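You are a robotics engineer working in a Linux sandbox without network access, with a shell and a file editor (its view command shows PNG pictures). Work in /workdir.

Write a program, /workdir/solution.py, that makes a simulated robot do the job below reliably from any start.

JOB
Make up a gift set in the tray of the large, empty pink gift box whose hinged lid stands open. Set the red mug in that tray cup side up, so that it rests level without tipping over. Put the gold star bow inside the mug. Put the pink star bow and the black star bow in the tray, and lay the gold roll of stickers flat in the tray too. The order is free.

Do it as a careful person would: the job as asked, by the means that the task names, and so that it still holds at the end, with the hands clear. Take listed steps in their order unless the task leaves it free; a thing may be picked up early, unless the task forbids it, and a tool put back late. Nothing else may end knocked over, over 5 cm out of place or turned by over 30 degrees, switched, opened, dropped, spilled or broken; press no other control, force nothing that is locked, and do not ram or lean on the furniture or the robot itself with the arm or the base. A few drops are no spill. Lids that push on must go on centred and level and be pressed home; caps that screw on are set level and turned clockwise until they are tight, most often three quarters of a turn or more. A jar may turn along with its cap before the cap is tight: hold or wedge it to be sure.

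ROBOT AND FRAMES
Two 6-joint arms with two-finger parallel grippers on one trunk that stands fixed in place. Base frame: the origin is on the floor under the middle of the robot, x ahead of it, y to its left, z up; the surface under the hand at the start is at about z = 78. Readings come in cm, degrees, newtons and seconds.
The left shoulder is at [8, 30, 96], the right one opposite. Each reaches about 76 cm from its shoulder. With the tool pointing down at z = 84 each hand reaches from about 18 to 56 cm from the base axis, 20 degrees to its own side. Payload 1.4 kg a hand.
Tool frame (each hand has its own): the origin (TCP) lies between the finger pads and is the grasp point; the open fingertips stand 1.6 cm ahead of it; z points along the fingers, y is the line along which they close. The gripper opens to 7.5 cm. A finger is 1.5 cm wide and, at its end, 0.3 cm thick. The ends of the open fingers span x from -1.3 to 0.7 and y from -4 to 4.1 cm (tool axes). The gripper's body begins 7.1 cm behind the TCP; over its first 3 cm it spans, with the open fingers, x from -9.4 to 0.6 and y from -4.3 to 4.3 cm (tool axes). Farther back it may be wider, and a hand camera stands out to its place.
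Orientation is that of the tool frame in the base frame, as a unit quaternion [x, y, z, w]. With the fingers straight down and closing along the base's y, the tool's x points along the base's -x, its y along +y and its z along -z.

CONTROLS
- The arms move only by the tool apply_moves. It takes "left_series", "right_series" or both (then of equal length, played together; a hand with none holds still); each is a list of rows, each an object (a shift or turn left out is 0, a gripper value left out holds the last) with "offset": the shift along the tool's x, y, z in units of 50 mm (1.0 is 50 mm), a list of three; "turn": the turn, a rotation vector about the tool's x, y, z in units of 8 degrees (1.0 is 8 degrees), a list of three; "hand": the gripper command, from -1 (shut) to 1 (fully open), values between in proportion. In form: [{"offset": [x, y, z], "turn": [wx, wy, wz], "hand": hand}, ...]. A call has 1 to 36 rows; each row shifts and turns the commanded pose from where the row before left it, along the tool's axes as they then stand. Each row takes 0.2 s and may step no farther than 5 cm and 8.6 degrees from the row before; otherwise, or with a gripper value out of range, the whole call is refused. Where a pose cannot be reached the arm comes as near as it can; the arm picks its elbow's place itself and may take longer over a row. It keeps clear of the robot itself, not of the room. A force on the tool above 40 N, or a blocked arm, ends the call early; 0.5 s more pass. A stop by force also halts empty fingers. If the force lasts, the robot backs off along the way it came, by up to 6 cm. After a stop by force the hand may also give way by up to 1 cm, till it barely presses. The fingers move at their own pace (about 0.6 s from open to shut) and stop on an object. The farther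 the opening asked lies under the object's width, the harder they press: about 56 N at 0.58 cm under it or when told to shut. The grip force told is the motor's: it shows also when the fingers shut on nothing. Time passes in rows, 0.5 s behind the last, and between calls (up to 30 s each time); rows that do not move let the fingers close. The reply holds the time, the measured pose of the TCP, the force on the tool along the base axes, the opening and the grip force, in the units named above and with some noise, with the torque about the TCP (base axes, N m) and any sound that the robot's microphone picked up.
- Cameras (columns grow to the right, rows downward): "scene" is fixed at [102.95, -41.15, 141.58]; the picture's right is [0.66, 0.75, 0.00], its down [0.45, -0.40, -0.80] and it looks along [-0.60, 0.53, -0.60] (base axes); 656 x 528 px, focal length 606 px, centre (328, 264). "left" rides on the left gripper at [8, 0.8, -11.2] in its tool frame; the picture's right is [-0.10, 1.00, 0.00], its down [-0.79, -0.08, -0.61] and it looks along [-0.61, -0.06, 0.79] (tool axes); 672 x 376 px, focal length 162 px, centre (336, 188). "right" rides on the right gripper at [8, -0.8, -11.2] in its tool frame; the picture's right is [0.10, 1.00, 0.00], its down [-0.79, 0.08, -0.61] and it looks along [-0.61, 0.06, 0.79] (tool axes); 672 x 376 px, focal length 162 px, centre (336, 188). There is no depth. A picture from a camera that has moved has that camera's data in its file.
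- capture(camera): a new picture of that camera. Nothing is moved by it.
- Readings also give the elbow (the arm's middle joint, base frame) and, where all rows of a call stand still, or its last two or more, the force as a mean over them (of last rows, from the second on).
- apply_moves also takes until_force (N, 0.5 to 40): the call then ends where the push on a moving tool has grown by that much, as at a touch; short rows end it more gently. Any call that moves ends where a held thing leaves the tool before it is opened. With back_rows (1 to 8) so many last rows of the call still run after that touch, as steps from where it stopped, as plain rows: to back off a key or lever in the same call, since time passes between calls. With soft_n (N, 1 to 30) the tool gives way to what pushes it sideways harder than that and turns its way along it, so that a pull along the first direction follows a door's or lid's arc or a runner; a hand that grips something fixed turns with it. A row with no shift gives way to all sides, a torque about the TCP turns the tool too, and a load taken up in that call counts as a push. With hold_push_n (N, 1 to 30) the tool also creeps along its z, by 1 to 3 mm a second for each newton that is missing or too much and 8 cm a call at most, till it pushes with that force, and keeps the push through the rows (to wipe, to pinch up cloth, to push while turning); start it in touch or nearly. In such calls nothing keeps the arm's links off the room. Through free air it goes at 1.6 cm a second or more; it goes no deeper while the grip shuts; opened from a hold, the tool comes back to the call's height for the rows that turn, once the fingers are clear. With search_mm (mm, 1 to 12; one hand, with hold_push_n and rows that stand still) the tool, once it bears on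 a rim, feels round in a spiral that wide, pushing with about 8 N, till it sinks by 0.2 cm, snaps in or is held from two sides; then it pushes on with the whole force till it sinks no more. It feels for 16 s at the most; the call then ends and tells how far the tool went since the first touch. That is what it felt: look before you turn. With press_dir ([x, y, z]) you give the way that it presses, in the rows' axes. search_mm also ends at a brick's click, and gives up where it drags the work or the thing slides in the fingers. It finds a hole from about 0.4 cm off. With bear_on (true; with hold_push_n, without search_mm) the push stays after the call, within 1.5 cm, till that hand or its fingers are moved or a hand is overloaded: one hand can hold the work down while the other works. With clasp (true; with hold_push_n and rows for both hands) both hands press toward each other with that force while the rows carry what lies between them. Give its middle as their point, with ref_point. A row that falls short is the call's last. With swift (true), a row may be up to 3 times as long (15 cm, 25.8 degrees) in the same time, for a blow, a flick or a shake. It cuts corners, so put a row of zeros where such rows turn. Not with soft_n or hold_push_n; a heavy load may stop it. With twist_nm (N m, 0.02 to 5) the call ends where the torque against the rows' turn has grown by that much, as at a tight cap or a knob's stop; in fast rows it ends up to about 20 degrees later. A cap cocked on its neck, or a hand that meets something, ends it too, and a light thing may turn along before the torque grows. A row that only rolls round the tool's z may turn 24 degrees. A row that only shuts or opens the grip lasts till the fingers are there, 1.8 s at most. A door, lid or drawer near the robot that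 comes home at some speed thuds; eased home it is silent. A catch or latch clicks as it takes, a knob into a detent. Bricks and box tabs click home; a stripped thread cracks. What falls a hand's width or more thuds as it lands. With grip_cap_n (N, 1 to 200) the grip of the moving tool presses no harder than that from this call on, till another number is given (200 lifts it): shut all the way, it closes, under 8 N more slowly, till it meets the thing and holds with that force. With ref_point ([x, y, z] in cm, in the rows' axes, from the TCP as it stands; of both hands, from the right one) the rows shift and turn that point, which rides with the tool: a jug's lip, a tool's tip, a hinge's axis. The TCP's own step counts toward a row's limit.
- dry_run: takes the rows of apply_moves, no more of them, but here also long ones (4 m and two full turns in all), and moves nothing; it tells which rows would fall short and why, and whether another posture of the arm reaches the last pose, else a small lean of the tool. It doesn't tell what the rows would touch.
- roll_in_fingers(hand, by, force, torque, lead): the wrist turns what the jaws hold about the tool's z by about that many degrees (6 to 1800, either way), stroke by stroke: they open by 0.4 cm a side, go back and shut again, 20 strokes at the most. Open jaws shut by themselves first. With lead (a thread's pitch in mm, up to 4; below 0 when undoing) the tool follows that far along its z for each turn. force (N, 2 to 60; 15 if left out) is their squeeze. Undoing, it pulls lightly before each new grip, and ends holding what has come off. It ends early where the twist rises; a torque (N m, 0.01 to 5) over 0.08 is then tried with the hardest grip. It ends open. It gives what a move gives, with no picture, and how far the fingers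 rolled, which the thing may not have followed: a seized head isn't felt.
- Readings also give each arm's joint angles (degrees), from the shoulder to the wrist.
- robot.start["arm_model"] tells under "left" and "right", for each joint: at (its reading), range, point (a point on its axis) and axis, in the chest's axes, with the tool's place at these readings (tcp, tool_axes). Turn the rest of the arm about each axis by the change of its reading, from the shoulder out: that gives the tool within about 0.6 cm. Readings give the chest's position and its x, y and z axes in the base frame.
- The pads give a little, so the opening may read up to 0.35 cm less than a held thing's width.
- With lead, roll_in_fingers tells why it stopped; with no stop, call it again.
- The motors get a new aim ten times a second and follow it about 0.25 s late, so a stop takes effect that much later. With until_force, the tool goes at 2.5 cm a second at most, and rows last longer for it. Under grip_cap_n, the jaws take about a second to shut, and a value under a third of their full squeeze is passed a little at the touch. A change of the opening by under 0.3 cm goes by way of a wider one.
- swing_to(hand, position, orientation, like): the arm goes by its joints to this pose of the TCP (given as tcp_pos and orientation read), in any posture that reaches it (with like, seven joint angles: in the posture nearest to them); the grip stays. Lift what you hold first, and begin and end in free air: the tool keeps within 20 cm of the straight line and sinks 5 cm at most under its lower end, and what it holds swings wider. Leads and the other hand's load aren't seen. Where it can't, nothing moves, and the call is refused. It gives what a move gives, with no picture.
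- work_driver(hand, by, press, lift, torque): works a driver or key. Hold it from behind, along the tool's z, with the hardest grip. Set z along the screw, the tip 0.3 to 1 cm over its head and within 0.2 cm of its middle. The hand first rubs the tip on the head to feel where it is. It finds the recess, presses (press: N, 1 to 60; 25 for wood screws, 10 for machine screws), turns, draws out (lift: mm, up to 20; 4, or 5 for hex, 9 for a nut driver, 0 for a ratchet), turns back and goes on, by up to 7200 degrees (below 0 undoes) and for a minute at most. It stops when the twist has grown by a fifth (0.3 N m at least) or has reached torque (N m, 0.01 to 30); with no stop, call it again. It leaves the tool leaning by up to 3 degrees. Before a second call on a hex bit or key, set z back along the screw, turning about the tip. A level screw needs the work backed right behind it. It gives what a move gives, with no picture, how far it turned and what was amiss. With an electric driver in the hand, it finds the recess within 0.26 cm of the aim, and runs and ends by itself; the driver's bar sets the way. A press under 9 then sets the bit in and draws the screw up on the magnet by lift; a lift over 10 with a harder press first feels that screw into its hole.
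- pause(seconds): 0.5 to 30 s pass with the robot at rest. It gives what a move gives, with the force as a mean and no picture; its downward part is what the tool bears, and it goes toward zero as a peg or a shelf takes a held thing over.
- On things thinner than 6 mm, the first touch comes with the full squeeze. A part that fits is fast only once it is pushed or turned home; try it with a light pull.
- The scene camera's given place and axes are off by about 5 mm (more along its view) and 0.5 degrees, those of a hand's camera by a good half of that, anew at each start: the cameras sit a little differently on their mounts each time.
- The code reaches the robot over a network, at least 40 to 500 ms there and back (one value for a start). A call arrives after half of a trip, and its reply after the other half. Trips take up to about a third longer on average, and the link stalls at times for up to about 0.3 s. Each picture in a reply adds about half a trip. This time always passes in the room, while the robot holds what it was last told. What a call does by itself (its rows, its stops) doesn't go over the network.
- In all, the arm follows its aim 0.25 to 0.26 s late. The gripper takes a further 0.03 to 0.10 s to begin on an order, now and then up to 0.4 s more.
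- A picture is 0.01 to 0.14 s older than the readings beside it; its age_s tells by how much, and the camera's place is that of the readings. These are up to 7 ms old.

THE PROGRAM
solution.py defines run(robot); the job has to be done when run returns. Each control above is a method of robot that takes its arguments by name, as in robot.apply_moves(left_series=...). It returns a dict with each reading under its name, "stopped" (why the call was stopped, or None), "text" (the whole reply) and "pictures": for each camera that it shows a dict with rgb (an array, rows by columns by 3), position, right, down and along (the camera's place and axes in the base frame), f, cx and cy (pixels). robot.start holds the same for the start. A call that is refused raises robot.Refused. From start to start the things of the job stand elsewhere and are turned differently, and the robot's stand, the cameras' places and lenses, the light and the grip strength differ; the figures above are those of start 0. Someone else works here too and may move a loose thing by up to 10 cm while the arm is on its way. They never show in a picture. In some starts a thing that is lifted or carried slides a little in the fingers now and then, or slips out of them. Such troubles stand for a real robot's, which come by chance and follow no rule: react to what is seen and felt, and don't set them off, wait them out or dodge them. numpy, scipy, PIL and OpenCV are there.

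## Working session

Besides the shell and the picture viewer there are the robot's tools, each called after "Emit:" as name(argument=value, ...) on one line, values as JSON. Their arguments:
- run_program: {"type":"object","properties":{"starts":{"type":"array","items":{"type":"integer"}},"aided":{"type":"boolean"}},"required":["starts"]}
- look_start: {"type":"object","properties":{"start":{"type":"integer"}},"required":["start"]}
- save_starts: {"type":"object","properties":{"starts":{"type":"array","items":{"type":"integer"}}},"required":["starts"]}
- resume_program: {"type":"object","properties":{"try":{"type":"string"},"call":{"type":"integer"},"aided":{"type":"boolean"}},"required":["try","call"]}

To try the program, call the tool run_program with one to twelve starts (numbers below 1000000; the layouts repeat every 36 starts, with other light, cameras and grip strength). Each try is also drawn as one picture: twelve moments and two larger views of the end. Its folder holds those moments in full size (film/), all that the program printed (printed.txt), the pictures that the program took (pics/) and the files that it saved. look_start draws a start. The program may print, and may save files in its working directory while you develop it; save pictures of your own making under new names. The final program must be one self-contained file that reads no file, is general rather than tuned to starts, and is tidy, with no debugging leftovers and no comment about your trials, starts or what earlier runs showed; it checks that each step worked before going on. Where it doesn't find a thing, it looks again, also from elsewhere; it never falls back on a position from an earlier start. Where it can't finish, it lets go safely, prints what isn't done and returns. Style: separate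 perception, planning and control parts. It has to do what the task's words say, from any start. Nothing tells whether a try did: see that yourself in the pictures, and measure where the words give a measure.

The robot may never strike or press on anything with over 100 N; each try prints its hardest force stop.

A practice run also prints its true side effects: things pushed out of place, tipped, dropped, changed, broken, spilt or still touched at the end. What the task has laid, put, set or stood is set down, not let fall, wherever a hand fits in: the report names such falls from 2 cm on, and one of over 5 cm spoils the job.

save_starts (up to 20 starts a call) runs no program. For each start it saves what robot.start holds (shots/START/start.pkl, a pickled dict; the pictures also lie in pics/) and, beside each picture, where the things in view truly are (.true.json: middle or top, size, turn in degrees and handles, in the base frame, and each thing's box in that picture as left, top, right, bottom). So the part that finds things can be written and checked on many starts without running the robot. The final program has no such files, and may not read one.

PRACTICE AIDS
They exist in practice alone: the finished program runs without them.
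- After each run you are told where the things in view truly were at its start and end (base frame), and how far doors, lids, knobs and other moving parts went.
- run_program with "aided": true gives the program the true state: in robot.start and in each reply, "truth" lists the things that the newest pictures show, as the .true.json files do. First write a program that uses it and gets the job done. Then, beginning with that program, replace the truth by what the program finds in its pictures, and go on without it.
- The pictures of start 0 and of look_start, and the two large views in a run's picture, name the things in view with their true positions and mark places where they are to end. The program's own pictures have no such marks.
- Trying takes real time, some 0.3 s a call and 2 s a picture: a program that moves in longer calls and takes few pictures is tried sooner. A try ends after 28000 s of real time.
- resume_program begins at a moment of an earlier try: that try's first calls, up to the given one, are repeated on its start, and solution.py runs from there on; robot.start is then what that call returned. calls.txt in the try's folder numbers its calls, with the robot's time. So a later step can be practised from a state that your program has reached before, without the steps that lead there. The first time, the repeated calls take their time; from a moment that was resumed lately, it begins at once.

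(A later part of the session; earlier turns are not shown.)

```bash
cd /workdir && cat src/p0_head.py src/p1_geom.py src/p2a_perception.py
```

```text
"""Make up a gift set: mug, sticker roll and two bows into the tray, the gold bow into the mug.

Parts: geometry, perception, planning, control, and the job that ties them together.
Lengths are in cm and angles in degrees, in the base frame unless said otherwise.
"""
from copy import copy
from dataclasses import dataclass, field, replace

import cv2
import numpy as np
from scipy.ndimage import gaussian_filter1d
from scipy.spatial import ConvexHull
from scipy.spatial.transform import Rotation

TABLE_Z = 78.0
UP = np.array([0.0, 0.0, 1.0])
SIDES = ("left", "right")

# The gift box, in its own frame: x from the front wall to the hinge, y across, z up from the table.
BOX_HALF = np.array([12.58, 17.27])
BOX_FOOT, BOX_HEIGHT = 0.15, 7.0
BOX_WALL = 0.27
TRAY_FLOOR, TRAY_LINING = 0.3, 0.5
LID_LEAN, LID_LENGTH, LID_FLAP, LID_OVERHANG = 35.2, 25.4, 3.8, 0.1


@dataclass(frozen=True)
class Kind:
    """A round thing of the job."""
    radius: float
    height: float


BOX, MUG, ROLL = "pink gift box", "red mug", "gold roll of stickers"
GOLD_BOW, PINK_BOW, BLACK_BOW = "gold star bow", "pink star bow", "black star bow"
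BOWS = (GOLD_BOW, PINK_BOW, BLACK_BOW)
KINDS = {
    MUG: Kind(3.9, 9.5),
    ROLL: Kind(3.2, 3.0),
    GOLD_BOW: Kind(2.55, 1.9),
    BLACK_BOW: Kind(2.55, 1.9),
    PINK_BOW: Kind(2.55, 1.9),
}
MUG_WALL = 0.4
# Middle line of the mug's handle: distance from the mug's axis, height over its foot.
HANDLE = np.array([[4.5, 7.9], [5.6, 7.8], [6.6, 7.1], [7.2, 5.8], [7.0, 4.5], [6.3, 3.4], [5.3, 2.7], [4.4, 2.4]])


# ======================================================================================
# Geometry
# ======================================================================================

def turn(axis, degrees):
    """Rotation matrices about base axis 0, 1 or 2, for any array of angles."""
    angle = np.radians(np.asarray(degrees, float))
    i, j = (axis + 1) % 3, (axis + 2) % 3
    matrix = np.zeros(angle.shape + (3, 3))
    matrix[..., axis, axis] = 1.0
    matrix[..., i, i] = matrix[..., j, j] = np.cos(angle)
    matrix[..., j, i] = np.sin(angle)
    matrix[..., i, j] = -np.sin(angle)
    return matrix


def from_vector(degrees):
    return Rotation.from_rotvec(degrees, degrees=True).as_matrix()


def to_vector(matrix):
    return Rotation.from_matrix(matrix).as_rotvec(degrees=True)


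def wrap(degrees):
    return (np.asarray(degrees) + 180.0) % 360.0 - 180.0


def bearing(vector):
    vector = np.asarray(vector)
    return np.degrees(np.arctan2(vector[..., 1], vector[..., 0]))


def heading(degrees):
    """Level unit vectors."""
    angle = np.radians(np.asarray(degrees, float))
    return np.stack([np.cos(angle), np.sin(angle), np.zeros_like(angle)], -1)


def length(vectors):
    return np.linalg.norm(vectors, axis=-1)


def apart(first, second):
    """Distance as seen from above."""
    return length(first[..., :2] - second[..., :2])


def unit(vectors):
    return vectors / np.maximum(length(vectors), 1e-9)[..., None]


def ramp(values, low, high):
    return np.clip((values - low) / (high - low), 0.0, 1.0)


def grid(*axes):
    """All combinations of the given values, one to a row."""
    return np.stack([part.ravel() for part in np.meshgrid(*axes, indexing="ij")], -1).astype(float)


def at_height(xy, z):
    xy = np.asarray(xy, float)[..., :2]
    return np.concatenate([xy, np.broadcast_to(np.asarray(z, float)[..., None], xy.shape[:-1] + (1,))], -1)


@dataclass
class Pose:
    """A place and the axes that go with it; both may be arrays of several."""
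    p: np.ndarray
    R: np.ndarray

    def __getitem__(self, index):
        return Pose(self.p[index], self.R[index])

    def __matmul__(self, other):
        """A pose given in this frame, in the base frame."""
        return Pose(self.p + (self.R @ other.p[..., None])[..., 0], self.R @ other.R)

    def inverse(self):
        return Pose(-self.p @ self.R, self.R.T)

    def shifted(self, shift):
        p = self.p + shift
        return Pose(p, np.broadcast_to(self.R, p.shape + (3,)))

    def outward(self, points):
        """Points given in this frame, in the base frame."""
        points = np.asarray(points, float)
        if points.ndim == 1:
            return self.p + self.R @ points
        return self.p[..., None, :] + points @ np.swapaxes(self.R, -1, -2)

    def inward(self, points):
        """Points given in the base frame, in this (single) frame."""
        return (points - self.p) @ self.R


def box_slabs():
    """The box's walls, lid and flap in its own frame, each as (frame, half sizes)."""
    (depth, width), thin = BOX_HALF, BOX_WALL / 2
    middle, high = (BOX_HEIGHT + BOX_FOOT) / 2, (BOX_HEIGHT - BOX_FOOT) / 2
    slabs = []
    for sign in (1, -1):
        slabs.append((Pose(np.array([sign * (depth - thin), 0, middle]), np.eye(3)), (thin, width, high)))
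        slabs.append((Pose(np.array([0, sign * (width - thin), middle]), np.eye(3)), (depth, thin, high)))
    hinge, width = Pose(np.array([depth + thin, 0, BOX_HEIGHT]), turn(1, LID_LEAN)), width + LID_OVERHANG
    slabs.append((Pose(hinge.outward([0, 0, LID_LENGTH / 2]), hinge.R), (thin, width, LID_LENGTH / 2)))
    slabs.append((Pose(hinge.outward([-LID_FLAP / 2, 0, LID_LENGTH]), hinge.R), (LID_FLAP / 2, width, thin)))
    return [(frame, np.array(half)) for frame, half in slabs]


BOX_SLABS = box_slabs()

# The arms. Joint vectors are (swing, shoulder, elbow, wrist pitch, wrist lean, roll).
SWING_AXIS = {"left": np.array([6.0, 30.0, 0.0]), "right": np.array([6.0, -30.0, 0.0])}
SHOULDER_OUT, SHOULDER_Z = 2.0, 96.0
UPPER_ARM, FOREARM, WRIST_LINK = 26.4, 25.21, 7.38
ELBOW_STRAIGHT = 13.77
LEAST_SPARE = 0.45   # of the arm's length: when it is stretched further, friction reads as a great force
WRIST_IN_TOOL = np.array([-4.4, 0.0, -16.65])
JOINT_LOW = np.array([-140.0, -88.0, 0.0, -88.0, -88.0, -118.0])
JOINT_HIGH = np.array([140.0, 118.0, 175.0, 88.0, 88.0, 118.0])
FINGERS_DOWN = np.diag([-1.0, 1.0, -1.0])
FULL_OPENING = 7.5


def tool_axes(yaw, tilt, bank=0.0):
    """Fingers down, tipped toward the bearing `yaw` by `tilt`; with no bank they close along a level line."""
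    return turn(2, yaw) @ turn(1, -np.asarray(tilt, float)) @ turn(0, bank) @ FINGERS_DOWN


def tool_angles(axes):
    """The yaw, tilt and bank of `tool_axes`."""
    return Rotation.from_matrix(axes @ FINGERS_DOWN).as_euler("ZYX", degrees=True) * [1, -1, 1]


def inverse_kinematics(side, pose):
    """Joint angles for tool poses, and the length of arm to spare (below zero: out of reach)."""
    wrist = pose.outward(WRIST_IN_TOOL) - SWING_AXIS[side]
    swing = bearing(wrist)
    m = turn(2, -swing) @ pose.R @ FINGERS_DOWN
    pitch = np.pi + np.arctan2(m[..., 0, 2], m[..., 2, 2])
    lean = -np.arcsin(np.clip(m[..., 1, 2], -1, 1))
    roll = np.arctan2(m[..., 1, 0], m[..., 1, 1])
    out = length(wrist[..., :2]) - SHOULDER_OUT - WRIST_LINK * np.sin(pitch)
    up = wrist[..., 2] - SHOULDER_Z - WRIST_LINK * np.cos(pitch)
    span = np.hypot(out, up)
    bend = np.arccos(np.clip((span ** 2 - UPPER_ARM ** 2 - FOREARM ** 2) / (2 * UPPER_ARM * FOREARM), -1, 1))
    shoulder = np.arctan2(out, up) - np.arctan2(FOREARM * np.sin(bend), UPPER_ARM + FOREARM * np.cos(bend))
    elbow = bend + np.radians(ELBOW_STRAIGHT)
    angles = [np.radians(swing), shoulder, elbow, pitch - shoulder - elbow, lean, roll]
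    return np.degrees(np.stack(angles, -1)), UPPER_ARM + FOREARM - span


def arm_points(side, joints):
    """Shoulder, elbow, wrist pitch joint and wrist middle."""
    ahead = heading(joints[..., 0])
    points = [SWING_AXIS[side] + SHOULDER_OUT * ahead + SHOULDER_Z * UP]
    slants = np.cumsum(joints[..., 1:4], -1) - [0.0, ELBOW_STRAIGHT, 0.0]
    for k, link in enumerate((UPPER_ARM, FOREARM, WRIST_LINK)):
        slant = np.radians(slants[..., k, None])
        points.append(points[-1] + link * (np.sin(slant) * ahead + np.cos(slant) * UP))
    return np.stack(points, -2)


def wrist_axes(joints):
    pitch = joints[..., 1:4].sum(-1) - 180.0
    return turn(2, joints[..., 0]) @ turn(1, pitch) @ turn(0, joints[..., 4]) @ turn(2, joints[..., 5]) @ FINGERS_DOWN


# A finger's cross-sections in the tool frame: z, the least and the greatest x, thickness.
FINGER = np.array([[1.6, -0.9, 0.6, 0.3], [-0.5, -3.0, 0.7, 0.7], [-2.3, -4.6, 0.7, 1.3],
                   [-4.1, -6.6, 0.7, 1.95], [-5.3, -10.0, 0.7, 2.3], [-6.8, -10.0, 0.7, 2.3]])
GRIPPER_BODY = np.array([[-10.4, -5.0, -9.0], [0.8, 5.0, -6.2]])
CAMERA_IN_TOOL = np.array([8.6, 0.0, -11.9])
GRIP_POINT = np.array([-0.3, 0.0, 0.6])


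def finger_corners(opening, sign):
    """The four corners of each cross-section of one finger, in the tool frame."""
    return np.array([[[x, sign * (opening / 2 + y), z] for x in (low, high) for y in (0, thick)]
                     for z, low, high, thick in FINGER])


def chain(first, last, radius, spacing):
    """Spheres (x, y, z, radius) along a line."""
    count = int(np.ceil(length(np.subtract(last, first)) / spacing)) + 1
    return np.column_stack([np.linspace(first, last, count), np.full(count, radius)])


def gripper_spheres(opening):
    """Spheres that stand for the fingers, the gripper's body, the wrist and the hand camera."""
    spheres = []
    for z in (1.3, 0.4, -0.6, -1.8, -3.2, -4.7, -6.2):
        low, high, thick = (np.interp(-z, -FINGER[:, 0], FINGER[:, k]) for k in (1, 2, 3))
        radius = max(0.3, thick / 2)
        for sign in (1, -1):
            y = sign * (opening / 2 + thick - radius)
            spheres.append(chain((high - radius, y, z), (low + radius, y, z), radius, 4.5))
    spheres += [chain((x, -3.0, -8.0), (x, 3.0, -8.0), 1.6, 3.0) for x in (-0.8, -8.8)]
    spheres.append([[-4.4, 0, -12, 3.6], [-4.4, 0, -17, 3.6], [-10, 0, -17.5, 5.0]])
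    spheres.append(chain((0, 0, -11.8), CAMERA_IN_TOOL - (2, 0, 0), 0.9, 1.7))
    spheres += [[[*(CAMERA_IN_TOOL + (0, y, 0)), 1.6]] for y in (-0.8, 0.8)]
    return np.vstack(spheres)


# The robot's own beam, and its shoulders and mast as posts (place, radius, top).
BEAM = (Pose(np.array([5.6, 0.0, 83.0]), np.eye(3)), np.array([10.8, 43.0, 3.3]))
POSTS = [(SWING_AXIS["left"], 5.5, 104.0), (SWING_AXIS["right"], 5.5, 104.0), (np.zeros(3), 5.0, 170.0)]


def slab_distance(points, frame, half):
    return length(np.maximum(np.abs(frame.inward(points)) - half, 0.0))


def post_distance(points, foot, radius, top):
    beside = np.maximum(apart(points, foot) - radius, 0.0)
    return np.hypot(beside, np.maximum(points[..., 2] - top, 0.0))


def slab_depth(origin, rays, frame, half):
    """How many ray lengths away each ray meets a slab (infinite if it does not)."""
    start, way = frame.inward(origin), rays @ frame.R
    way = np.where(np.abs(way) < 1e-9, 1e-9, way)
    low, high = (-half - start) / way, (half - start) / way
    enter, leave = np.minimum(low, high).max(-1), np.maximum(low, high).min(-1)
    return np.where((enter < leave) & (enter > 0), enter, np.inf)


# ======================================================================================
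# Perception
# ======================================================================================

WORK_AREA = (np.arange(10.0, 95.0), np.arange(-80.0, 75.0))
FAR = 500.0
CUBE = grid((-1, 1), (-1, 1), (-1, 1))
BALL = np.vstack([CUBE / np.sqrt(3), np.eye(3), -np.eye(3)]) * 1.1


def blur(image, sigma):
    return cv2.GaussianBlur(image, (0, 0), sigma)


def corner_strength(image):
    """The slope in the direction where there is least of it: high in crumpled ribbon, low along edges."""
    across, down = cv2.Sobel(image, -1, 1, 0) / 8, cv2.Sobel(image, -1, 0, 1) / 8
    a, b, c = (blur(product, 2.0) for product in (across * across, across * down, down * down))
    return np.sqrt(np.maximum((a + c) / 2 - np.hypot((a - c) / 2, b), 0.0))


def camera_pose(picture):
    axes = np.column_stack([picture["right"], picture["down"], picture["along"]])
    return Pose(np.array(picture["position"], float), Rotation.from_matrix(axes).as_matrix())


class View:
    """A picture, balanced on the table's colour, and the camera that took it."""

    def __init__(self, picture):
        self.eye = camera_pose(picture)
        self.focal = float(picture["f"])
        self.middle = np.array([picture["cx"], picture["cy"]], float) - 0.5
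        rgb = blur(np.asarray(picture["rgb"], np.float32), 0.6) + 4.0
        self.size = np.array(rgb.shape[1::-1])
        self.blocked = np.zeros(rgb.shape[:2], np.float32)     # by the robot's hands and arms
        self.screen = np.full(rgb.shape[:2], FAR, np.float32)  # level distance to the first known body
        self.height_doubt = 0.8                                # how far off the camera's height may be

        red, green, blue = np.moveaxis(np.float32(rgb / self._table_colour(rgb)), -1, 0)
        self.light = green
        self.redness, self.yellowness = np.log(red / green), np.log(green / blue)
        self.ruffled = ramp(corner_strength(np.log(green)), 0.02, 0.05)
        lit = ramp(red, 0.12, 0.2)
        scarlet = ramp(self.redness - 0.5 * np.abs(self.yellowness), 0.22, 0.4) * lit
        golden = ramp(self.yellowness, 0.12, 0.28) * ramp(self.redness - self.yellowness, 0.1, -0.03) * lit
        rose = ramp(self.redness, 0.04, 0.11) * ramp(self.redness - self.yellowness, 0.0, 0.04) * (1 - scarlet) * lit
        dim = ramp(blur(red, 2.0), 0.45, 0.3)
        self.ground = ramp(red, 0.3, 0.42) * ramp(self.yellowness, 0.4, 0.25)
        # How much each pixel looks like a part of each thing.
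        self.member = {
            MUG: scarlet * ramp(self.yellowness, -0.02, 0.05),
            ROLL: golden,
            GOLD_BOW: blur(golden, 0.8) * self.ruffled,
            PINK_BOW: blur(rose, 0.8) * (1 - dim) * self.ruffled,
            BLACK_BOW: ramp(np.maximum(red, green), 0.6, 0.4) * ramp(blur(red, 2.5), 0.6, 0.45)
            * (1 - blur(np.maximum(golden, scarlet), 1.5)) * self.ruffled,
        }
        vivid = cv2.dilate(np.maximum(ramp(self.redness, 0.4, 0.6), ramp(self.yellowness, 0.25, 0.5)), np.ones((3, 3)))
        self.rosy = np.clip(self.redness, -0.05, 0.3) * ramp(red, 0.3, 0.45) * (1 - vivid)
        # Maps that are linear in the colour, so that a step in them lies on the true edge.
        shade = blur(red, 3.0) + 0.1
        self.tone = {
            MUG: (red - 1.4 * green) / shade,
            ROLL: (green - 1.3 * blue) / shade,
            BOX: (np.clip(red - green - 0.5 * np.maximum(green - blue - 0.15, 0), -0.05, 0.35)
                  * (1 - cv2.dilate(ramp(self.redness, 0.45, 0.65) * lit, np.ones((5, 5))))),
        }

    def _table_colour(self, rgb):
        pixels, seen = self.project(at_height(grid(*WORK_AREA), TABLE_Z))
        colours = rgb[tuple(np.rint(pixels[seen]).astype(int).T[::-1])] if seen.sum() > 50 else rgb.reshape(-1, 3)
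        cast = np.log(colours[:, 0] / colours[:, 1])
        plain = colours.max(1) < 1.3 * colours.min(1)
        plain &= colours[:, 1] > 0.55 * np.percentile(colours[:, 1], 90)
        if plain.sum() < 20:
            return np.median(colours, 0)
        return np.median(colours[plain & (cast <= np.percentile(cast[plain], 50))], 0)

    def project(self, points):
        """Pixels of points, and whether they lie in the picture."""
        local = self.eye.inward(points)
        pixels = self.middle + self.focal * local[..., :2] / np.maximum(local[..., 2:], 0.5)
        return pixels, (local[..., 2] > 1.0) & self.holds(pixels)

    def holds(self, pixels):
        return ((pixels >= 1) & (pixels <= self.size - 2)).all(-1)

    def rays(self, pixels):
        return at_height((pixels - self.middle) / self.focal, 1.0) @ self.eye.R.T

    @staticmethod
    def sample(image, pixels):
        flat = np.asarray(pixels, np.float32).reshape(-1, 2)
        padded = np.resize(flat, (len(flat) // 1024 + 1, 1024, 2))
        values = cv2.remap(image, padded, None, cv2.INTER_LINEAR, borderMode=cv2.BORDER_REPLICATE)
        return values.ravel()[:len(flat)].reshape(np.shape(pixels)[:-1])

    def clear(self, pixels):
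        return self.holds(pixels) & (self.sample(self.blocked, pixels) < 0.2)

    def paint(self, mask, corners, grow=0):
        """Marks the picture of a convex body in a mask."""
        if self.eye.inward(corners)[:, 2].min() > 0.7:
            hull = cv2.convexHull(np.rint(self.project(corners)[0]).astype(np.int32))
            cv2.fillConvexPoly(mask, hull, 1.0)
            if grow:
                cv2.polylines(mask, [hull], True, 1.0, 2 * grow)

    def block_gripper(self, tool, opening, grow):
        for sign in (1, -1):
            corners = finger_corners(opening, sign)
            for k in range(len(corners) - 1):
                self.paint(self.blocked, tool.outward(corners[k:k + 2].reshape(-1, 3)), grow)
        self.paint(self.blocked, tool.outward(grid(*GRIPPER_BODY.T)), grow)
        self.paint(self.blocked, tool.outward(grid((-7.3, -1.5), (-2.9, 2.9), (-15, -9))), grow)

    def screen_slabs(self, slabs):
        rays = self.rays(grid(*(np.arange(0.5, size, 2) for size in self.size[::-1]))[:, ::-1])
        depth = np.minimum(np.min([slab_depth(self.eye.p, rays, frame, half) for frame, half in slabs], 0), FAR)
        distance = np.where(self.eye.p[2] + depth * rays[:, 2] > TABLE_Z, depth * length(rays[:, :2]), FAR)
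        distance = cv2.resize(np.float32(distance).reshape(self.size[::-1] // 2), tuple(self.size),
                              interpolation=cv2.INTER_NEAREST)
        self.screen = np.minimum(self.screen, cv2.erode(distance, np.ones((5, 5))))

    def screen_body(self, corners):
        mask = np.zeros_like(self.screen)
        self.paint(mask, corners, 2)
        self.screen = np.minimum(self.screen, np.where(mask > 0, np.float32(apart(corners, self.eye.p).min()), FAR))

    def toward(self, point):
        """This view, with all that stands in front of the point blocked."""
        view = copy(self)
        view.blocked = np.maximum(self.blocked, self.screen < apart(point, self.eye.p))
        return view

    def block_arm(self, side, tool, opening):
        self.block_gripper(tool, opening, 6)
        shoulder, elbow, pitch, wrist = arm_points(side, inverse_kinematics(side, tool)[0])
        hand = gripper_spheres(opening)
        spheres = np.vstack([chain(shoulder, elbow, 5.0, 3), chain(elbow, pitch, 5.0, 3), chain(pitch, wrist, 7.0, 3),
                             np.column_stack([tool.outward(hand[:, :3]), hand[:, 3] + 0.1 * length(hand[:, :3])])])
        for sphere in spheres:
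            self.paint(self.blocked, sphere[:3] + sphere[3] * BALL)


# ---- Fitting outlines ----------------------------------------------------------------

@dataclass
class Fit:
    """A rigid motion that lays a model on its picture."""
    pivot: np.ndarray
    motion: np.ndarray          # rotation vector about the pivot, then shift
    share: float = 0.0          # of the outline that met an edge
    count: int = 0
    spread: np.ndarray = None   # standard deviation of each part of the motion

    def transform(self):
        rotation = from_vector(self.motion[:3])
        return Pose(self.pivot + self.motion[3:] - rotation @ self.pivot, rotation)

    def apply(self, points):
        return moved(points, self.pivot, self.motion)

    def place(self, pose):
        return self.transform() @ pose


def moved(points, pivot, motion):
    return Pose(pivot + motion[..., 3:], from_vector(motion[..., :3])).outward(points - pivot)


def search_outline(view, tone, points, normals, pivot, sigma, step):
    """The motion, of about the size `sigma`, that puts the outline on steps in `tone`."""
    random = np.random.default_rng(0)
    kept = np.zeros((1, 6))
    keep = np.unique(np.linspace(0, len(points) - 1, 120).astype(int))
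    points, normals = points[keep], normals[keep]
    for scatter, reach in ((1.0, 7.0), (0.4, 5.0), (0.2, 3.0), (0.08, 2.0)):
        soft = blur(tone, reach / 3)
        motions = kept[random.integers(len(kept), size=1200)] + scatter * sigma * random.normal(size=(1200, 6))
        motions = np.vstack([kept, motions])
        pixels, seen = view.project(moved(points, pivot, motions))
        rise = view.sample(soft, pixels - reach * normals) - view.sample(soft, pixels + reach * normals)
        score = (np.clip(rise / step, -0.5, 1.0) * (seen & view.clear(pixels))).mean(1)
        score -= 0.004 * ((motions / sigma) ** 2).sum(1)
        kept = motions[np.argsort(-score)[:12]]
    return kept[0]


def find_edges(view, tone, pixels, normals, reach, step):
    """For each outline pixel, how far along its normal the tone falls, and whether it does."""
    offsets = np.arange(-reach - 2, reach + 2.1, 0.5)
    line = pixels[:, None] + offsets[:, None] * normals[:, None]
    profile = view.sample(tone, line)
    fall = -gaussian_filter1d(profile, 1.6, axis=1, order=1, mode="nearest")
    best = 4 + np.argmax((fall * (1 - 0.4 * (offsets / reach) ** 2))[:, 4:-4], 1)
    rows = np.arange(len(pixels))
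    before, peak, after = (fall[rows, best + k] for k in (-1, 0, 1))
    shift = np.clip(0.5 * (before - after) / np.minimum(before - 2 * peak + after, -1e-9), -1, 1)
    height = profile[rows, best - 4] - profile[rows, best + 4]
    free = view.clear(line[rows, best - 3]) & view.clear(line[rows, best + 3])
    return offsets[best] + 0.5 * shift, free & (height > 0.4 * step)


def fit_outline(view, tone, outline, pivot, sigma, step, search=True):
    """Lays a model's outline on the edges in `tone`, which is higher inside by about `step`.

    `outline(motion)` gives points of the unmoved model that bound the moved model's picture,
    and the outward normals there in the picture. `sigma` tells how large the motion may be.
    """
    sigma = np.asarray(sigma, float)
    fit = Fit(np.asarray(pivot, float), np.zeros(6), spread=sigma)
    for reach in ((0, 5, 3, 2.5) if search else (5, 3, 2.5)):
        points, normals = outline(fit.motion)
        pixels, seen = view.project(fit.apply(points))
        seen &= view.clear(pixels)
        if seen.sum() < 10:
            return Fit(fit.pivot, np.zeros(6), spread=sigma)
        points, normals, pixels = points[seen], normals[seen], pixels[seen]
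        if reach == 0:
            fit.motion = search_outline(view, tone, points, normals, fit.pivot, sigma, step)
            continue
        offsets, found = find_edges(view, tone, pixels, normals, reach, step)
        goal = (pixels * normals).sum(1) + offsets
        noise = max(1.0, np.sqrt(found.sum() / 40))
        for tolerance in (reach, reach / 2, 1.0, 0.8):
            probes = fit.motion + np.vstack([np.zeros(6), 0.01 * np.eye(6)])
            across = (view.project(moved(points, fit.pivot, probes))[0] * normals).sum(-1)
            slope, miss = (across[1:] - across[0]).T / 0.01, goal - across[0]
            weight = found / (1 + (miss / tolerance) ** 2) ** 2 / (0.5 * noise) ** 2
            normal = slope.T @ (weight[:, None] * slope) + np.diag(sigma ** -2.0)
            fit.motion = fit.motion + np.linalg.solve(normal, slope.T @ (weight * miss) - fit.motion / sigma ** 2)
        met = found & (np.abs(miss) < 1.3)
        fit.share, fit.count = met.mean(), int(met.sum())
        fit.spread = np.sqrt(np.diag(np.linalg.inv(normal)))
    return fit


def edge_normals(view, points, tangents):
    """Pixels of points on edges, and unit normals to those edges in the picture."""
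    pixels = view.project(points)[0]
    along = view.project(points + 0.05 * tangents)[0] - pixels
    return pixels, along[:, ::-1] * [1, -1] / np.maximum(length(along), 1e-9)[:, None]


# ---- The box -------------------------------------------------------------------------

def slab_edges():
    points, tangents = [], []
    for frame, half in BOX_SLABS:
        for axis in range(3):
            if half[axis] > 1:
                ticks = [(-h, h) for h in half]
                ticks[axis] = np.arange(-half[axis] + 0.5, half[axis], 0.8)
                edge = frame.outward(grid(*ticks))
                points.append(edge)
                tangents.append(np.broadcast_to(frame.R[:, axis], edge.shape))
    return np.vstack(points), np.vstack(tangents)


BOX_EDGES, BOX_TANGENTS = slab_edges()


def box_depth(box, origin, rays):
    """How many ray lengths away each ray meets the box's walls or lid (infinite if it does not)."""
    return np.min([slab_depth(origin, rays, box @ frame, half) for frame, half in BOX_SLABS], 0)


def fit_box(view, box, pivot, sigma):
    """Lays the pink walls and lid on the picture."""
    edges = BOX_EDGES.copy()
    within = (np.abs(edges[:, :2]) < BOX_HALF - BOX_WALL / 2).all(1)
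    edges[within, 2] = np.maximum(edges[within, 2], TRAY_LINING)
    edges = box.outward(edges)

    def outline(motion):
        there = Pose(moved(box.p, pivot, motion), from_vector(motion[:3]) @ box.R)
        pixels, normals = edge_normals(view, there.outward(BOX_EDGES), BOX_TANGENTS @ there.R.T)
        probes = pixels + np.array([-2.5, -0.05, 0.05, 2.5])[:, None, None] * normals
        covered = np.isfinite(box_depth(there, view.eye.p, view.rays(probes))).T
        forward, backward = (covered == [1, 1, 0, 0]).all(1), (covered == [0, 0, 1, 1]).all(1)
        keep = forward | backward
        return edges[keep], np.where(forward[:, None], normals, -normals)[keep]

    return fit_outline(view, view.tone[BOX], outline, pivot, sigma, 0.08)


def settle_box(view, box):
    """The box's pose after fitting it on the table, and the fit."""
    fit = fit_box(view, box, box.p, (0.4, 0.4, 2.0, 1.5, 1.5, 0.5))
    middle = fit.apply(box.p)
    middle = view.eye.p + (middle - view.eye.p) * (view.eye.p[2] - TABLE_Z) / (view.eye.p[2] - middle[2])
    return Pose(middle, turn(2, bearing(box.R[:, 0]) + fit.motion[2])), fit


def find_box(view):
    """Looks all over the table for the open tray's four walls."""
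    xs, ys = (np.arange(axis[0], axis[-1] + 20, 0.5) for axis in WORK_AREA)
    spots = grid(xs, ys).reshape(len(xs), len(ys), 2)
    evidence = np.zeros(spots.shape[:2], np.float32)
    for wall_z, beyond_z in ((BOX_HEIGHT - 1.5, BOX_HEIGHT + 1.5), (1.5, -1.5)):
        wall, seen = view.project(at_height(spots, TABLE_Z + wall_z))
        beyond = view.project(at_height(spots, TABLE_Z + beyond_z))[0]
        rise = view.sample(view.rosy, wall) - view.sample(view.rosy, beyond)
        evidence += np.clip(rise / 0.08, -1, 1) * (seen & view.clear(wall) & view.clear(beyond))
    peaks = []
    for yaw in np.arange(0.0, 180.0, 3.0):
        stencil = np.zeros((95, 95), np.float32)
        corners = at_height(BOX_HALF * np.array([[1, 1], [1, -1], [-1, -1], [-1, 1]]), 0) @ turn(2, yaw).T
        cv2.polylines(stencil, [np.rint(47 + 2 * corners[:, 1::-1]).astype(np.int32)], True, 1.0)
        score = cv2.filter2D(evidence, -1, stencil / stencil.sum(), borderType=cv2.BORDER_CONSTANT)
        peaks.append((score.max(), yaw, spots.reshape(-1, 2)[score.argmax()]))
    best = None
    for _, yaw, spot in sorted(peaks, key=lambda peak: -peak[0])[:2]:
        for flip in (0.0, 180.0):
            box, fit = settle_box(view, Pose(at_height(spot, TABLE_Z), turn(2, yaw + flip)))
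            if fit.share > 0.45 and fit.count > 60 and (best is None or fit.share > best[1].share):
                best = box, fit
    return best and best[0]
```

```bash
cd /workdir && cat src/p2b_things.py src/p2c_world.py
```

```text
# ---- The robot's hands ---------------------------------------------------------------

# The edges that bound a finger as its camera sees it (y from the pad): ends, points to use, way outward.
FINGER_OUTLINE = [((0.7, 0.22, 1.2), (0.7, 0.67, -1.1), 7, (0, 1, 0)),
                  ((0.7, 0.78, -1.6), (0.7, 2.15, -4.8), 9, (0, 1, 0)),
                  ((-1.5, 0.17, 1.0), (-4.5, 0.36, -2.2), 10, (0, -1, 0)),
                  ((0.52, 0.12, 1.54), (0.52, 0.18, 1.54), 2, (1, 0, 1))]


@dataclass
class Calibration:
    """How one hand and its camera truly lie, compared with what the motors read."""
    side: str
    mount: Pose = None                                              # the camera in the tool frame
    twist: np.ndarray = field(default_factory=lambda: np.zeros(3))  # of the wrist's pitch, lean and roll
    shift: np.ndarray = field(default_factory=lambda: np.zeros(3))
    known: bool = False

    def _error(self, pose):
        joints = inverse_kinematics(self.side, pose)[0]
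        return wrist_axes(joints + np.r_[0, 0, 0, self.twist]) @ np.swapaxes(wrist_axes(joints), -1, -2)

    def true(self, read):
        return Pose(read.p + self.shift, self._error(read) @ read.R)

    def read(self, true):
        return Pose(true.p - self.shift, np.swapaxes(self._error(true), -1, -2) @ true.R)

    def learn(self, read, true):
        joints = inverse_kinematics(self.side, read)[0]
        wrist = Rotation.from_matrix(turn(2, -joints[0]) @ true.R @ FINGERS_DOWN).as_euler("YXZ", degrees=True)
        self.twist = wrap(wrist - [joints[1:4].sum() - 180.0, joints[4], joints[5]])
        self.shift = true.p - read.p
        self.known = True


def fit_mount(view, tool, opening):
    """The hand camera's pose in the tool frame, from where it sees the fingers (None if it cannot tell)."""
    points, tangents, outward = [], [], []
    for first, last, count, way in FINGER_OUTLINE:
        for mirror in (np.array([1, 1, 1]), np.array([1, -1, 1])):
            points.append((np.linspace(first, last, count) + (0, opening / 2, 0)) * mirror)
            tangents += [unit(np.subtract(last, first)) * mirror] * count
            outward += [way * mirror] * count
    points = tool.outward(np.vstack(points))
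    pixels, normals = edge_normals(view, points, np.array(tangents) @ tool.R.T)
    beyond = view.project(points + 0.1 * np.array(outward) @ tool.R.T)[0] - pixels
    normals *= np.sign((normals * beyond).sum(1))[:, None]
    darkness = np.clip(-np.log(view.light), 0.0, 1.3)
    fit = fit_outline(view, darkness, lambda motion: (points, normals), view.eye.p, np.full(6, 0.3), 0.6)
    return fit.place(tool).inverse() @ view.eye if fit.share > 0.72 else None


def calibrate(view, box, calibration, read):
    """Corrects the hand's pose by where its camera sees the box; tells whether that could be done."""
    tool = calibration.true(read)
    sigma = (1.0, 1.0, 1.0, 0.5, 0.5, 0.4) if calibration.known else (3.0, 3.0, 3.0, 1.0, 1.0, 0.6)
    fit = fit_box(view, box, tool.p, sigma)
    if fit.share < 0.65 or fit.count < 70:
        return False
    calibration.learn(read, fit.transform().inverse() @ tool)
    view.eye, view.height_doubt = calibration.true(read) @ calibration.mount, 0.25
    return True


# ---- Round things --------------------------------------------------------------------

RIM = heading(np.arange(0.0, 360.0, 5.0))
SIGHT_ANGLES = np.radians(np.arange(0.0, 360.0, 20.0))
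RIBBON_SIZE = {GOLD_BOW: 0.955, PINK_BOW: 0.975, BLACK_BOW: 1.02}   # of a bow's patch of colour against its outline


def body_points(name):
    """Points on a thing's surface, in its own frame (from the middle of its foot), ring by ring."""
    kind = KINDS[name]
    heights = np.linspace(0.4, kind.height, 19) if name == MUG else np.linspace(0.0, kind.height, 7)
    return np.vstack([at_height(kind.radius * RIM, z) for z in heights])


def handle_points(bearings):
    """Points along the mug's handle, for handles that point to these bearings."""
    return heading(bearings)[..., None, :] * HANDLE[:, :1] + HANDLE[:, 1:] * UP


def silhouettes(view, name, feet):
    """Pixels of the middles of things that stand on `feet`, and the ways from there to their outlines."""
    kind = KINDS[name]
    middles = feet + UP * kind.height / 2
    sight = unit(middles - view.eye.p)
    across = unit(np.cross(sight, UP))
    normals = (np.cos(SIGHT_ANGLES)[:, None] * np.cross(across, sight)[:, None]
               + np.sin(SIGHT_ANGLES)[:, None] * across[:, None])
    half = np.array([kind.radius, kind.radius, kind.height / 2])
    if name in BOWS:
        outline = half * unit(normals * half)
    else:
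        outline = half * at_height(unit(normals[..., :2]), 2 * ramp(normals[..., 2], -0.2, 0.2) - 1)
    pixels = view.project(middles)[0][:, None]
    return pixels, view.project(middles[:, None] + outline)[0] - pixels


def likeness(view, name, feet):
    """How much the picture looks like the thing standing on each of `feet`, and how much of it would show."""
    kind = KINDS[name]

    def mean_over(image, pixels):
        seen = view.clear(pixels) & (view.sample(view.screen, pixels) > apart(feet, view.eye.p)[:, None])
        return (view.sample(image, pixels) * seen).sum(1) / np.maximum(seen.sum(1), 1), seen.mean(1)

    def top(radius):
        return view.project(feet[:, None] + at_height(radius * RIM[::6], kind.height))[0]

    middles, ways = silhouettes(view, name, feet)
    inside = middles + np.hstack([0.4 * ways[:, ::2], 0.75 * ways])
    if name == MUG:
        wall = grid(np.arange(-60, 61, 20), (1.5, 3.0, 4.5, 6.0))
        facing = heading(bearing(view.eye.p - feet)[:, None] + wall[:, 0])
        inside = view.project(feet[:, None] + at_height(kind.radius * facing, wall[:, 1]))[0]
    outside = middles + np.hstack([1.35 * ways, 1.7 * ways])
    within, shown = mean_over(view.member[name], inside)
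    around = np.sort(view.sample(view.member[name], outside), 1)
    score = within - 2.0 * around[:, :-6 if name == MUG else -3].mean(1)
    if name == MUG:
        steepness = (view.eye.p[2] - feet[:, 2] - kind.height) / apart(feet, view.eye.p)
        score -= mean_over(view.member[MUG], top(2.6))[0] * ramp(steepness, 0.1, 0.3)
    elif name == ROLL:
        hole = mean_over(view.light, top(0.5))[0] / np.maximum(mean_over(view.light, top(2.3))[0], 0.01)
        score *= 0.5 + 0.5 * ramp(hole, 0.85, 0.65)
    ground, framed = mean_over(view.ground, outside)
    if name in BOWS:
        score *= ramp(ground, 0.35, 0.6)
    shown = np.minimum(shown, 1.5 * framed) * (length(ways).min(1) > 2.5)
    return score * ramp(shown, 0.25, 0.6), shown


def fit_bow(view, name, foot, height_doubt):
    """The place near `foot` where a bow's outline best parts its colour from the ground, and how well it does.

    Where the camera's height is in doubt, the bow's size in the picture has a say in how far away it is.
    """
    member, half = view.member[name] - 0.5, UP * KINDS[name].height / 2
    rings = RIBBON_SIZE[name] * np.linspace(0.7, 1.3, 6)
    sight = foot + half - view.eye.p
    drop = sight[2]
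    for reach, stretch in ((1.3, 0.2), (0.5, 0.1)):
        across = unit(np.cross(sight, UP))
        steps = np.linspace(-reach, reach, 9)
        trials = grid(steps, steps, np.linspace(-stretch, stretch, 7) if height_doubt else [0.0])
        sights = (sight + trials[:, :2] @ [across, unit(np.cross(across, sight))]) * np.exp(trials[:, 2:])
        middles, ways = silhouettes(view, name, view.eye.p + sights - half)
        pixels = middles + np.hstack([ring * ways for ring in rings])
        signs = np.repeat([1, 1, 1, -1, -1, -1], ways.shape[1])
        score = (view.sample(member, pixels) * view.clear(pixels) * signs).mean(1)
        weight = np.exp((score - score.max()) / 0.012)
        sight = weight @ sights / weight.sum()
    trust = height_doubt ** 2 / (height_doubt ** 2 + (0.035 * drop) ** 2)
    return view.eye.p + sight * (trust + (1 - trust) * drop / sight[2]) - half, score.max()


def hull_outline(view, points, keep):
    """Those of a convex body's points that bound its picture, and the outward normals there."""
    pixels = view.project(points)[0]
    corners = pixels[cv2.convexHull(pixels.astype(np.float32), returnPoints=False)[:, 0]]
    normals = unit(np.roll(corners, -1, 0) - corners)[:, ::-1] * [1, -1]
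    inside = (corners * normals).sum(1) - pixels @ normals.T
    bounding = (inside.min(1) < 0.15) & keep
    return bounding, normals[inside.argmin(1)][bounding]


def fit_cylinder(view, name, pose, sigma):
    """The place of the mug's or the roll's foot at which its outline lies on the picture; or None.

    Where the colour runs on beyond the outline, as into the mug's handle, that part counts as hidden.
    Unless most of the outline shows, it must be met from two opposite sides.
    """
    own = body_points(name)
    points = pose.outward(own)
    coloured = own[:, 2] < KINDS[name].height - (1.4 if name == MUG else -1.0)

    def outline(motion):
        bounding, normals = hull_outline(view, moved(points, pose.p, motion), coloured)
        return points[bounding], normals

    fit = fit_outline(view, view.tone[name], outline, pose.p, sigma, 0.5)
    if fit.count < 10:
        return None
    bounding, normals = outline(fit.motion)
    pixels = view.project(fit.apply(bounding))[0]
    offsets, found = find_edges(view, view.tone[name], pixels, normals, 2.5, 0.5)
    met = found & (np.abs(offsets) < 1.3)
    shown = met | (view.clear(pixels) & (view.sample(view.member[name], pixels + 1.5 * normals) < 0.5))
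    opposed = ((normals[met] @ normals[met].T < -0.7).sum(1) >= 3).sum() >= 6
    if met.sum() > (0.55 if opposed else 0.85) * shown.sum() and (opposed or shown.mean() > 0.6):
        return fit.apply(pose.p)
    return None


def held_pose(view, name, tool, held):
    """Where a held thing now sits in the tool frame; it is masked in the view afterwards.

    The mug can slide and swing between the pads, which shows best at its foot.
    """
    foot = fit_cylinder(view, name, tool @ held, (5.0, 5.0, 0.01, 0.8, 0.8, 0.6)) if name == MUG else None
    if foot is not None:
        foot = np.where([True, False, True], tool.inward(foot), held.p)
        if length(foot - held.p) > 0.7:
            swing = bearing((foot - GRIP_POINT)[::-2]) - bearing((held.p - GRIP_POINT)[::-2])
            held = Pose(foot, turn(1, swing) @ held.R)
    view.paint(view.blocked, (tool @ held).outward(body_points(name)), 6)
    return held


def handle_evidence(view, mug):
    """For each direction of RIM in the mug's own frame, how much the picture speaks for a handle there."""
    body = np.zeros_like(view.blocked)
    view.paint(body, mug.outward(body_points(MUG)), 2)
    pixels = view.project(mug.outward(handle_points(bearing(RIM)).reshape(-1, 3)))[0].reshape(len(RIM), -1, 2)
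    red = view.sample(cv2.dilate(view.member[MUG], np.ones((2, 2))), pixels)
    return ((2 * red - 1) * view.clear(pixels) * (view.sample(body, pixels) < 0.1)).sum(1)


def gold_in_mug(view, mug):
    """Whether gold ribbon lies on the mug's dark floor (None if the picture cannot tell)."""
    points = mug.outward(np.vstack([at_height(radius * RIM[::3], 2.2) for radius in (0.8, 1.5, 2.2)]))
    sight = view.eye.p - points
    mouth = points + sight * (KINDS[MUG].height - 2.2) / np.maximum(sight[:, 2:], 0.1)
    pixels = view.project(points)[0]
    shown = (apart(mouth, mug.p) < KINDS[MUG].radius - 1.0) & view.clear(pixels)
    if shown.mean() < 0.25:
        return None
    gold = view.sample(ramp(view.yellowness, 0.25, 0.45) * view.ruffled, pixels[shown]).mean()
    if gold < 0.05 and np.median(view.sample(view.light, pixels[shown])) < 0.35:
        return False
    return True if gold > 0.3 else None


# ---- What is known of the table ------------------------------------------------------

TRAY, TABLE = "tray", "table"
CELL = 0.5
CELLS = at_height(grid(*(np.arange(axis[0], axis[-1], CELL) for axis in WORK_AREA)), TABLE_Z).reshape(
    len(np.arange(WORK_AREA[0][0], WORK_AREA[0][-1], CELL)), -1, 3)
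CLOSE_RANGE = 30.0   # of a hand's camera, within which it is trusted over the scene camera
SLACK = 4.5          # by which two cameras may differ about one place


def hand_range(view):
    """How far off a hand's camera sees the table steeply enough."""
    return min(2.2 * (view.eye.p[2] - TABLE_Z), 48.0)


class World:
    """The box, the things and the free table, as last seen."""

    def __init__(self):
        self.box = None
        self.things = {}                   # name: pose of the middle of its foot
        self.handle = np.zeros(len(RIM))   # evidence for the handle's direction in the mug's own frame
        self.held = None
        self.unseen = set()                # things that have been put down and not been seen since
        self.bow_let_go = None             # where the gold bow may have left the mug unnoticed
        self.bow_seen_in_mug = False
        self.decoys = {name: [] for name in KINDS}
        self.misses = []                   # grasps that failed: name, place, tool axes
        self.taken_from = []               # places on the table where things have been picked up
        self.stops_made = dict.fromkeys(KINDS, 0)
        self.clutter = np.full(CELLS.shape[:2], 0.5, np.float32)

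    def slabs(self):
        return [BEAM] + [(self.box @ frame, half) for frame, half in BOX_SLABS if self.box is not None]

    def in_tray(self, points, margin=0.0):
        return (np.abs(self.box.inward(points)[..., :2]) < BOX_HALF - BOX_WALL - margin).all(-1)

    def on_ground(self, points):
        return at_height(points, TABLE_Z + TRAY_FLOOR * self.in_tray(at_height(points, TABLE_Z)))

    def surely_table(self, points):
        """Whether points lie between the box and places where things stand or stood."""
        corners = self.box.outward(at_height(grid((-1, 1), (-1, 1)) * (BOX_HALF - 4.0), 0.0))
        places = np.vstack([corners, *self.taken_from, *(pose.p for pose in self.things.values())])
        edges = ConvexHull(places[:, :2]).equations
        return (points[:, :2] @ edges[:, :2].T + edges[:, 2] < 0.5).all(1)

    def is_done(self, name):
        if name == GOLD_BOW:
            return self.bow_let_go is not None and name not in self.things
        return name in self.things and bool(self.in_tray(self.things[name].p, KINDS[name].radius - 1.0))

    def undone(self):
        return [name for name in (GOLD_BOW, ROLL, PINK_BOW, BLACK_BOW, MUG) if not self.is_done(name)]

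    def missing(self):
        return [name for name in self.undone() if name not in self.things]

    def take(self, name):
        self.held = name
        self.misses.pop()
        self.taken_from.append(self.things[name].p)
        if name == GOLD_BOW:
            self.bow_let_go = None
        if name == MUG:
            self.bow_seen_in_mug = False
        return self.things.pop(name)

    def put(self, name, pose, goal):
        self.held = None
        if goal == MUG:
            self.bow_let_go = pose.p
            return
        self.things[name] = Pose(self.on_ground(pose.p), turn(2, bearing(pose.R[:, 0])))
        self.unseen.add(name)
        self.stops_made[name] += goal == TABLE

    def lose(self, name, place):
        self.held = None
        self.decoys[name].clear()
        if name == MUG and self.bow_let_go is not None:
            self.bow_let_go = place

    def expect_miss(self, name, axes):
        """Counts a grasp as missed until the thing is taken."""
        self.misses.append((name, self.things[name].p, axes))

    def missed_axes(self, name):
        return [axes for other, place, axes in self.misses if other == name and apart(place, self.things[name].p) < 2.0]

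    def drop_phantoms(self, most_misses):
        """Stops believing in things that the fingers keep missing."""
        for name in list(self.things):
            if len(self.missed_axes(name)) >= most_misses:
                self.decoys[name].append(self.things.pop(name).p)
                self.misses = [miss for miss in self.misses if miss[0] != name]

    def handle_bearings(self):
        """The directions, in the mug's own frame, that its handle may have."""
        best = self.handle.max()
        return bearing(RIM[self.handle >= best - 1.5 - 0.3 * max(best, 0.0)])

    def clutter_at(self, points, clutter=None):
        cells = (points[..., :2] - CELLS[0, 0, :2]) / CELL
        return View.sample(self.clutter if clutter is None else clutter, cells[..., ::-1])

    def locate_box(self, view):
        """Finds the box in the scene camera's picture, or follows it if it has been moved."""
        box = None
        if self.box is not None:
            box, fit = settle_box(view, self.box)
            if fit.share < 0.6:
                box = None
        box = box or find_box(view)
        if box is not None and (self.box is None or length(box.outward(BOX_EDGES) - self.box.outward(BOX_EDGES)).max() > 1.2):
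            self.box = box

    def observe(self, view, from_hand):
        """Takes in what a picture shows; its camera must be placed in the same frame as the box."""
        view.screen_slabs(self.slabs())
        for foot, radius, top in POSTS:
            view.screen_body(np.vstack([at_height(foot + radius * RIM[::9], z) for z in (BEAM[0].p[2], top)]))
        for name in KINDS:
            if name == self.held or (name == GOLD_BOW and self.bow_seen_in_mug):
                continue
            foot = self._track(view, name, from_hand)
            if name not in self.things:
                continue
            pose = self.things[name] if foot is None else Pose(foot, self.things[name].R)
            if name == MUG and foot is not None:
                self.handle = 0.8 * self.handle + handle_evidence(view.toward(foot), pose)
            if name == MUG and from_hand and self.held != GOLD_BOW:
                self._check_mug(view, pose)
            self._cover(view, name, pose)
        self._map_clutter(view, from_hand)

    def _check_mug(self, view, pose):
        gold = gold_in_mug(view, pose)
        if gold:
            self.bow_let_go, self.bow_seen_in_mug = pose.p, True
            self.things.pop(GOLD_BOW, None)
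        elif gold is not None and not self.bow_seen_in_mug:
            self.bow_let_go = None

    def _candidates(self, view, name, from_hand):
        """Places where the picture may show the thing, and how much it looks so."""
        feet = self.on_ground(CELLS[::2, ::2].reshape(-1, 3))
        pixels, seen = view.project(feet + UP * min(KINDS[name].height / 2, 3.0))
        seen &= view.sample(cv2.dilate(view.member[name], np.ones((7, 7))), pixels) > 0.4
        if from_hand:
            seen &= apart(feet, view.eye.p) < hand_range(view)
        if name == GOLD_BOW and self.bow_let_go is not None:
            seen &= apart(feet, self.bow_let_go) < 20.0
        feet = feet[seen]
        return feet, likeness(view, name, feet)[0] if len(feet) else np.zeros(0)

    def _track(self, view, name, from_hand):
        """Finds, follows or loses one thing; tells where the picture shows its foot, if it does."""
        if name in self.things and from_hand and apart(self.things[name].p, view.eye.p) < CLOSE_RANGE:
            foot = self._refine(view, name, self.things[name].p, True)
            if foot is not None:
                self._note(name, foot, True, SLACK)
                return foot
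        feet, score = self._candidates(view, name, from_hand)
        close = from_hand & (apart(feet, view.eye.p) < CLOSE_RANGE)
        for decoy in self.decoys[name]:
            score -= 0.5 * (apart(feet, decoy) < SLACK) * ~close
        if name in self.things:
            shift = apart(feet, self.things[name].p)
            if not (score[shift < SLACK] > 0.3).any():
                self._doubt(view, name, from_hand)
            if name in self.things:
                score += np.select([shift < SLACK, close & (shift < 12.0)], [0.3, -0.2], -np.inf)
        for _ in range(3):
            if not len(feet) or score.max() < 0.6:
                break
            best = score.argmax()
            foot = self._refine(view, name, feet[best], close[best])
            if foot is not None:
                self._note(name, foot, close[best], SLACK + 1.0 if from_hand else 2.5)
                return foot
            score[apart(feet, feet[best]) < 3.0] = 0.0
        return None

    def _doubt(self, view, name, from_hand):
        """Forgets a thing that is not seen although its place is in plain sight."""
        foot = self.things[name].p
        away = apart(foot, view.eye.p)
        if likeness(view, name, foot[None])[1][0] < 0.8 or (name == MUG and away < 9.0):
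            return
        if from_hand and away < min(CLOSE_RANGE, hand_range(view)):
            self.decoys[name].append(self.things.pop(name).p)
        elif not from_hand and self.is_done(name):
            self.unseen.add(name)
        elif not from_hand:
            del self.things[name]

    def _refine(self, view, name, foot, close):
        """The place near `foot` at which the thing's outline fits the picture; or None."""
        view, doubt = view.toward(foot), view.height_doubt * close
        ground = self.on_ground(foot)[2]
        foot = at_height(foot, np.clip(foot[2], ground - 2.5 * doubt, ground + 2.5 * doubt))
        if name in BOWS:
            foot, score = fit_bow(view, name, foot, doubt)
            return foot if score > 0.25 or not close else None
        return fit_cylinder(view, name, Pose(foot, np.eye(3)), (0.01, 0.01, 0.01, 0.8, 0.8, 0.01 + 0.7 * doubt))

    def _note(self, name, foot, close, slack):
        """Takes a sighting. One from afar only counts if the thing is new or has moved by more than `slack`."""
        known = self.things.get(name)
        self.unseen.discard(name)
        if known is None or apart(foot, known.p) > slack:
            self.things[name] = Pose(foot, np.eye(3))
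            if name == MUG:
                self.handle[:] = 0.0
        elif close:
            self.things[name] = Pose(foot, known.R)
        for other in BOWS if close else ():
            if other != name and other in self.things and apart(self.things[other].p, foot) < KINDS[name].radius + 0.3:
                del self.things[other]

    @staticmethod
    def _cover(view, name, pose):
        """Hides a known thing from the search for the others."""
        mask = np.zeros_like(view.screen)
        view.paint(mask, pose.outward(body_points(name)), 2)
        for other in BOWS:
            view.member[other] = view.member[other] * (1 - mask)
        view.screen_body(pose.outward(body_points(name)))

    def _map_clutter(self, view, from_hand):
        bare = (view.light > 0.5) & (np.abs(view.redness) < 0.12) & (np.abs(view.yellowness) < 0.25)
        pixels, seen = view.project(CELLS)
        away = apart(CELLS, view.eye.p)
        seen &= view.clear(pixels) & (view.sample(view.screen, pixels) > away)
        if from_hand:
            seen &= away < hand_range(view)
        self.clutter[seen] = view.sample(cv2.dilate(np.float32(~bare), np.ones((2, 2))), pixels)[seen]
```

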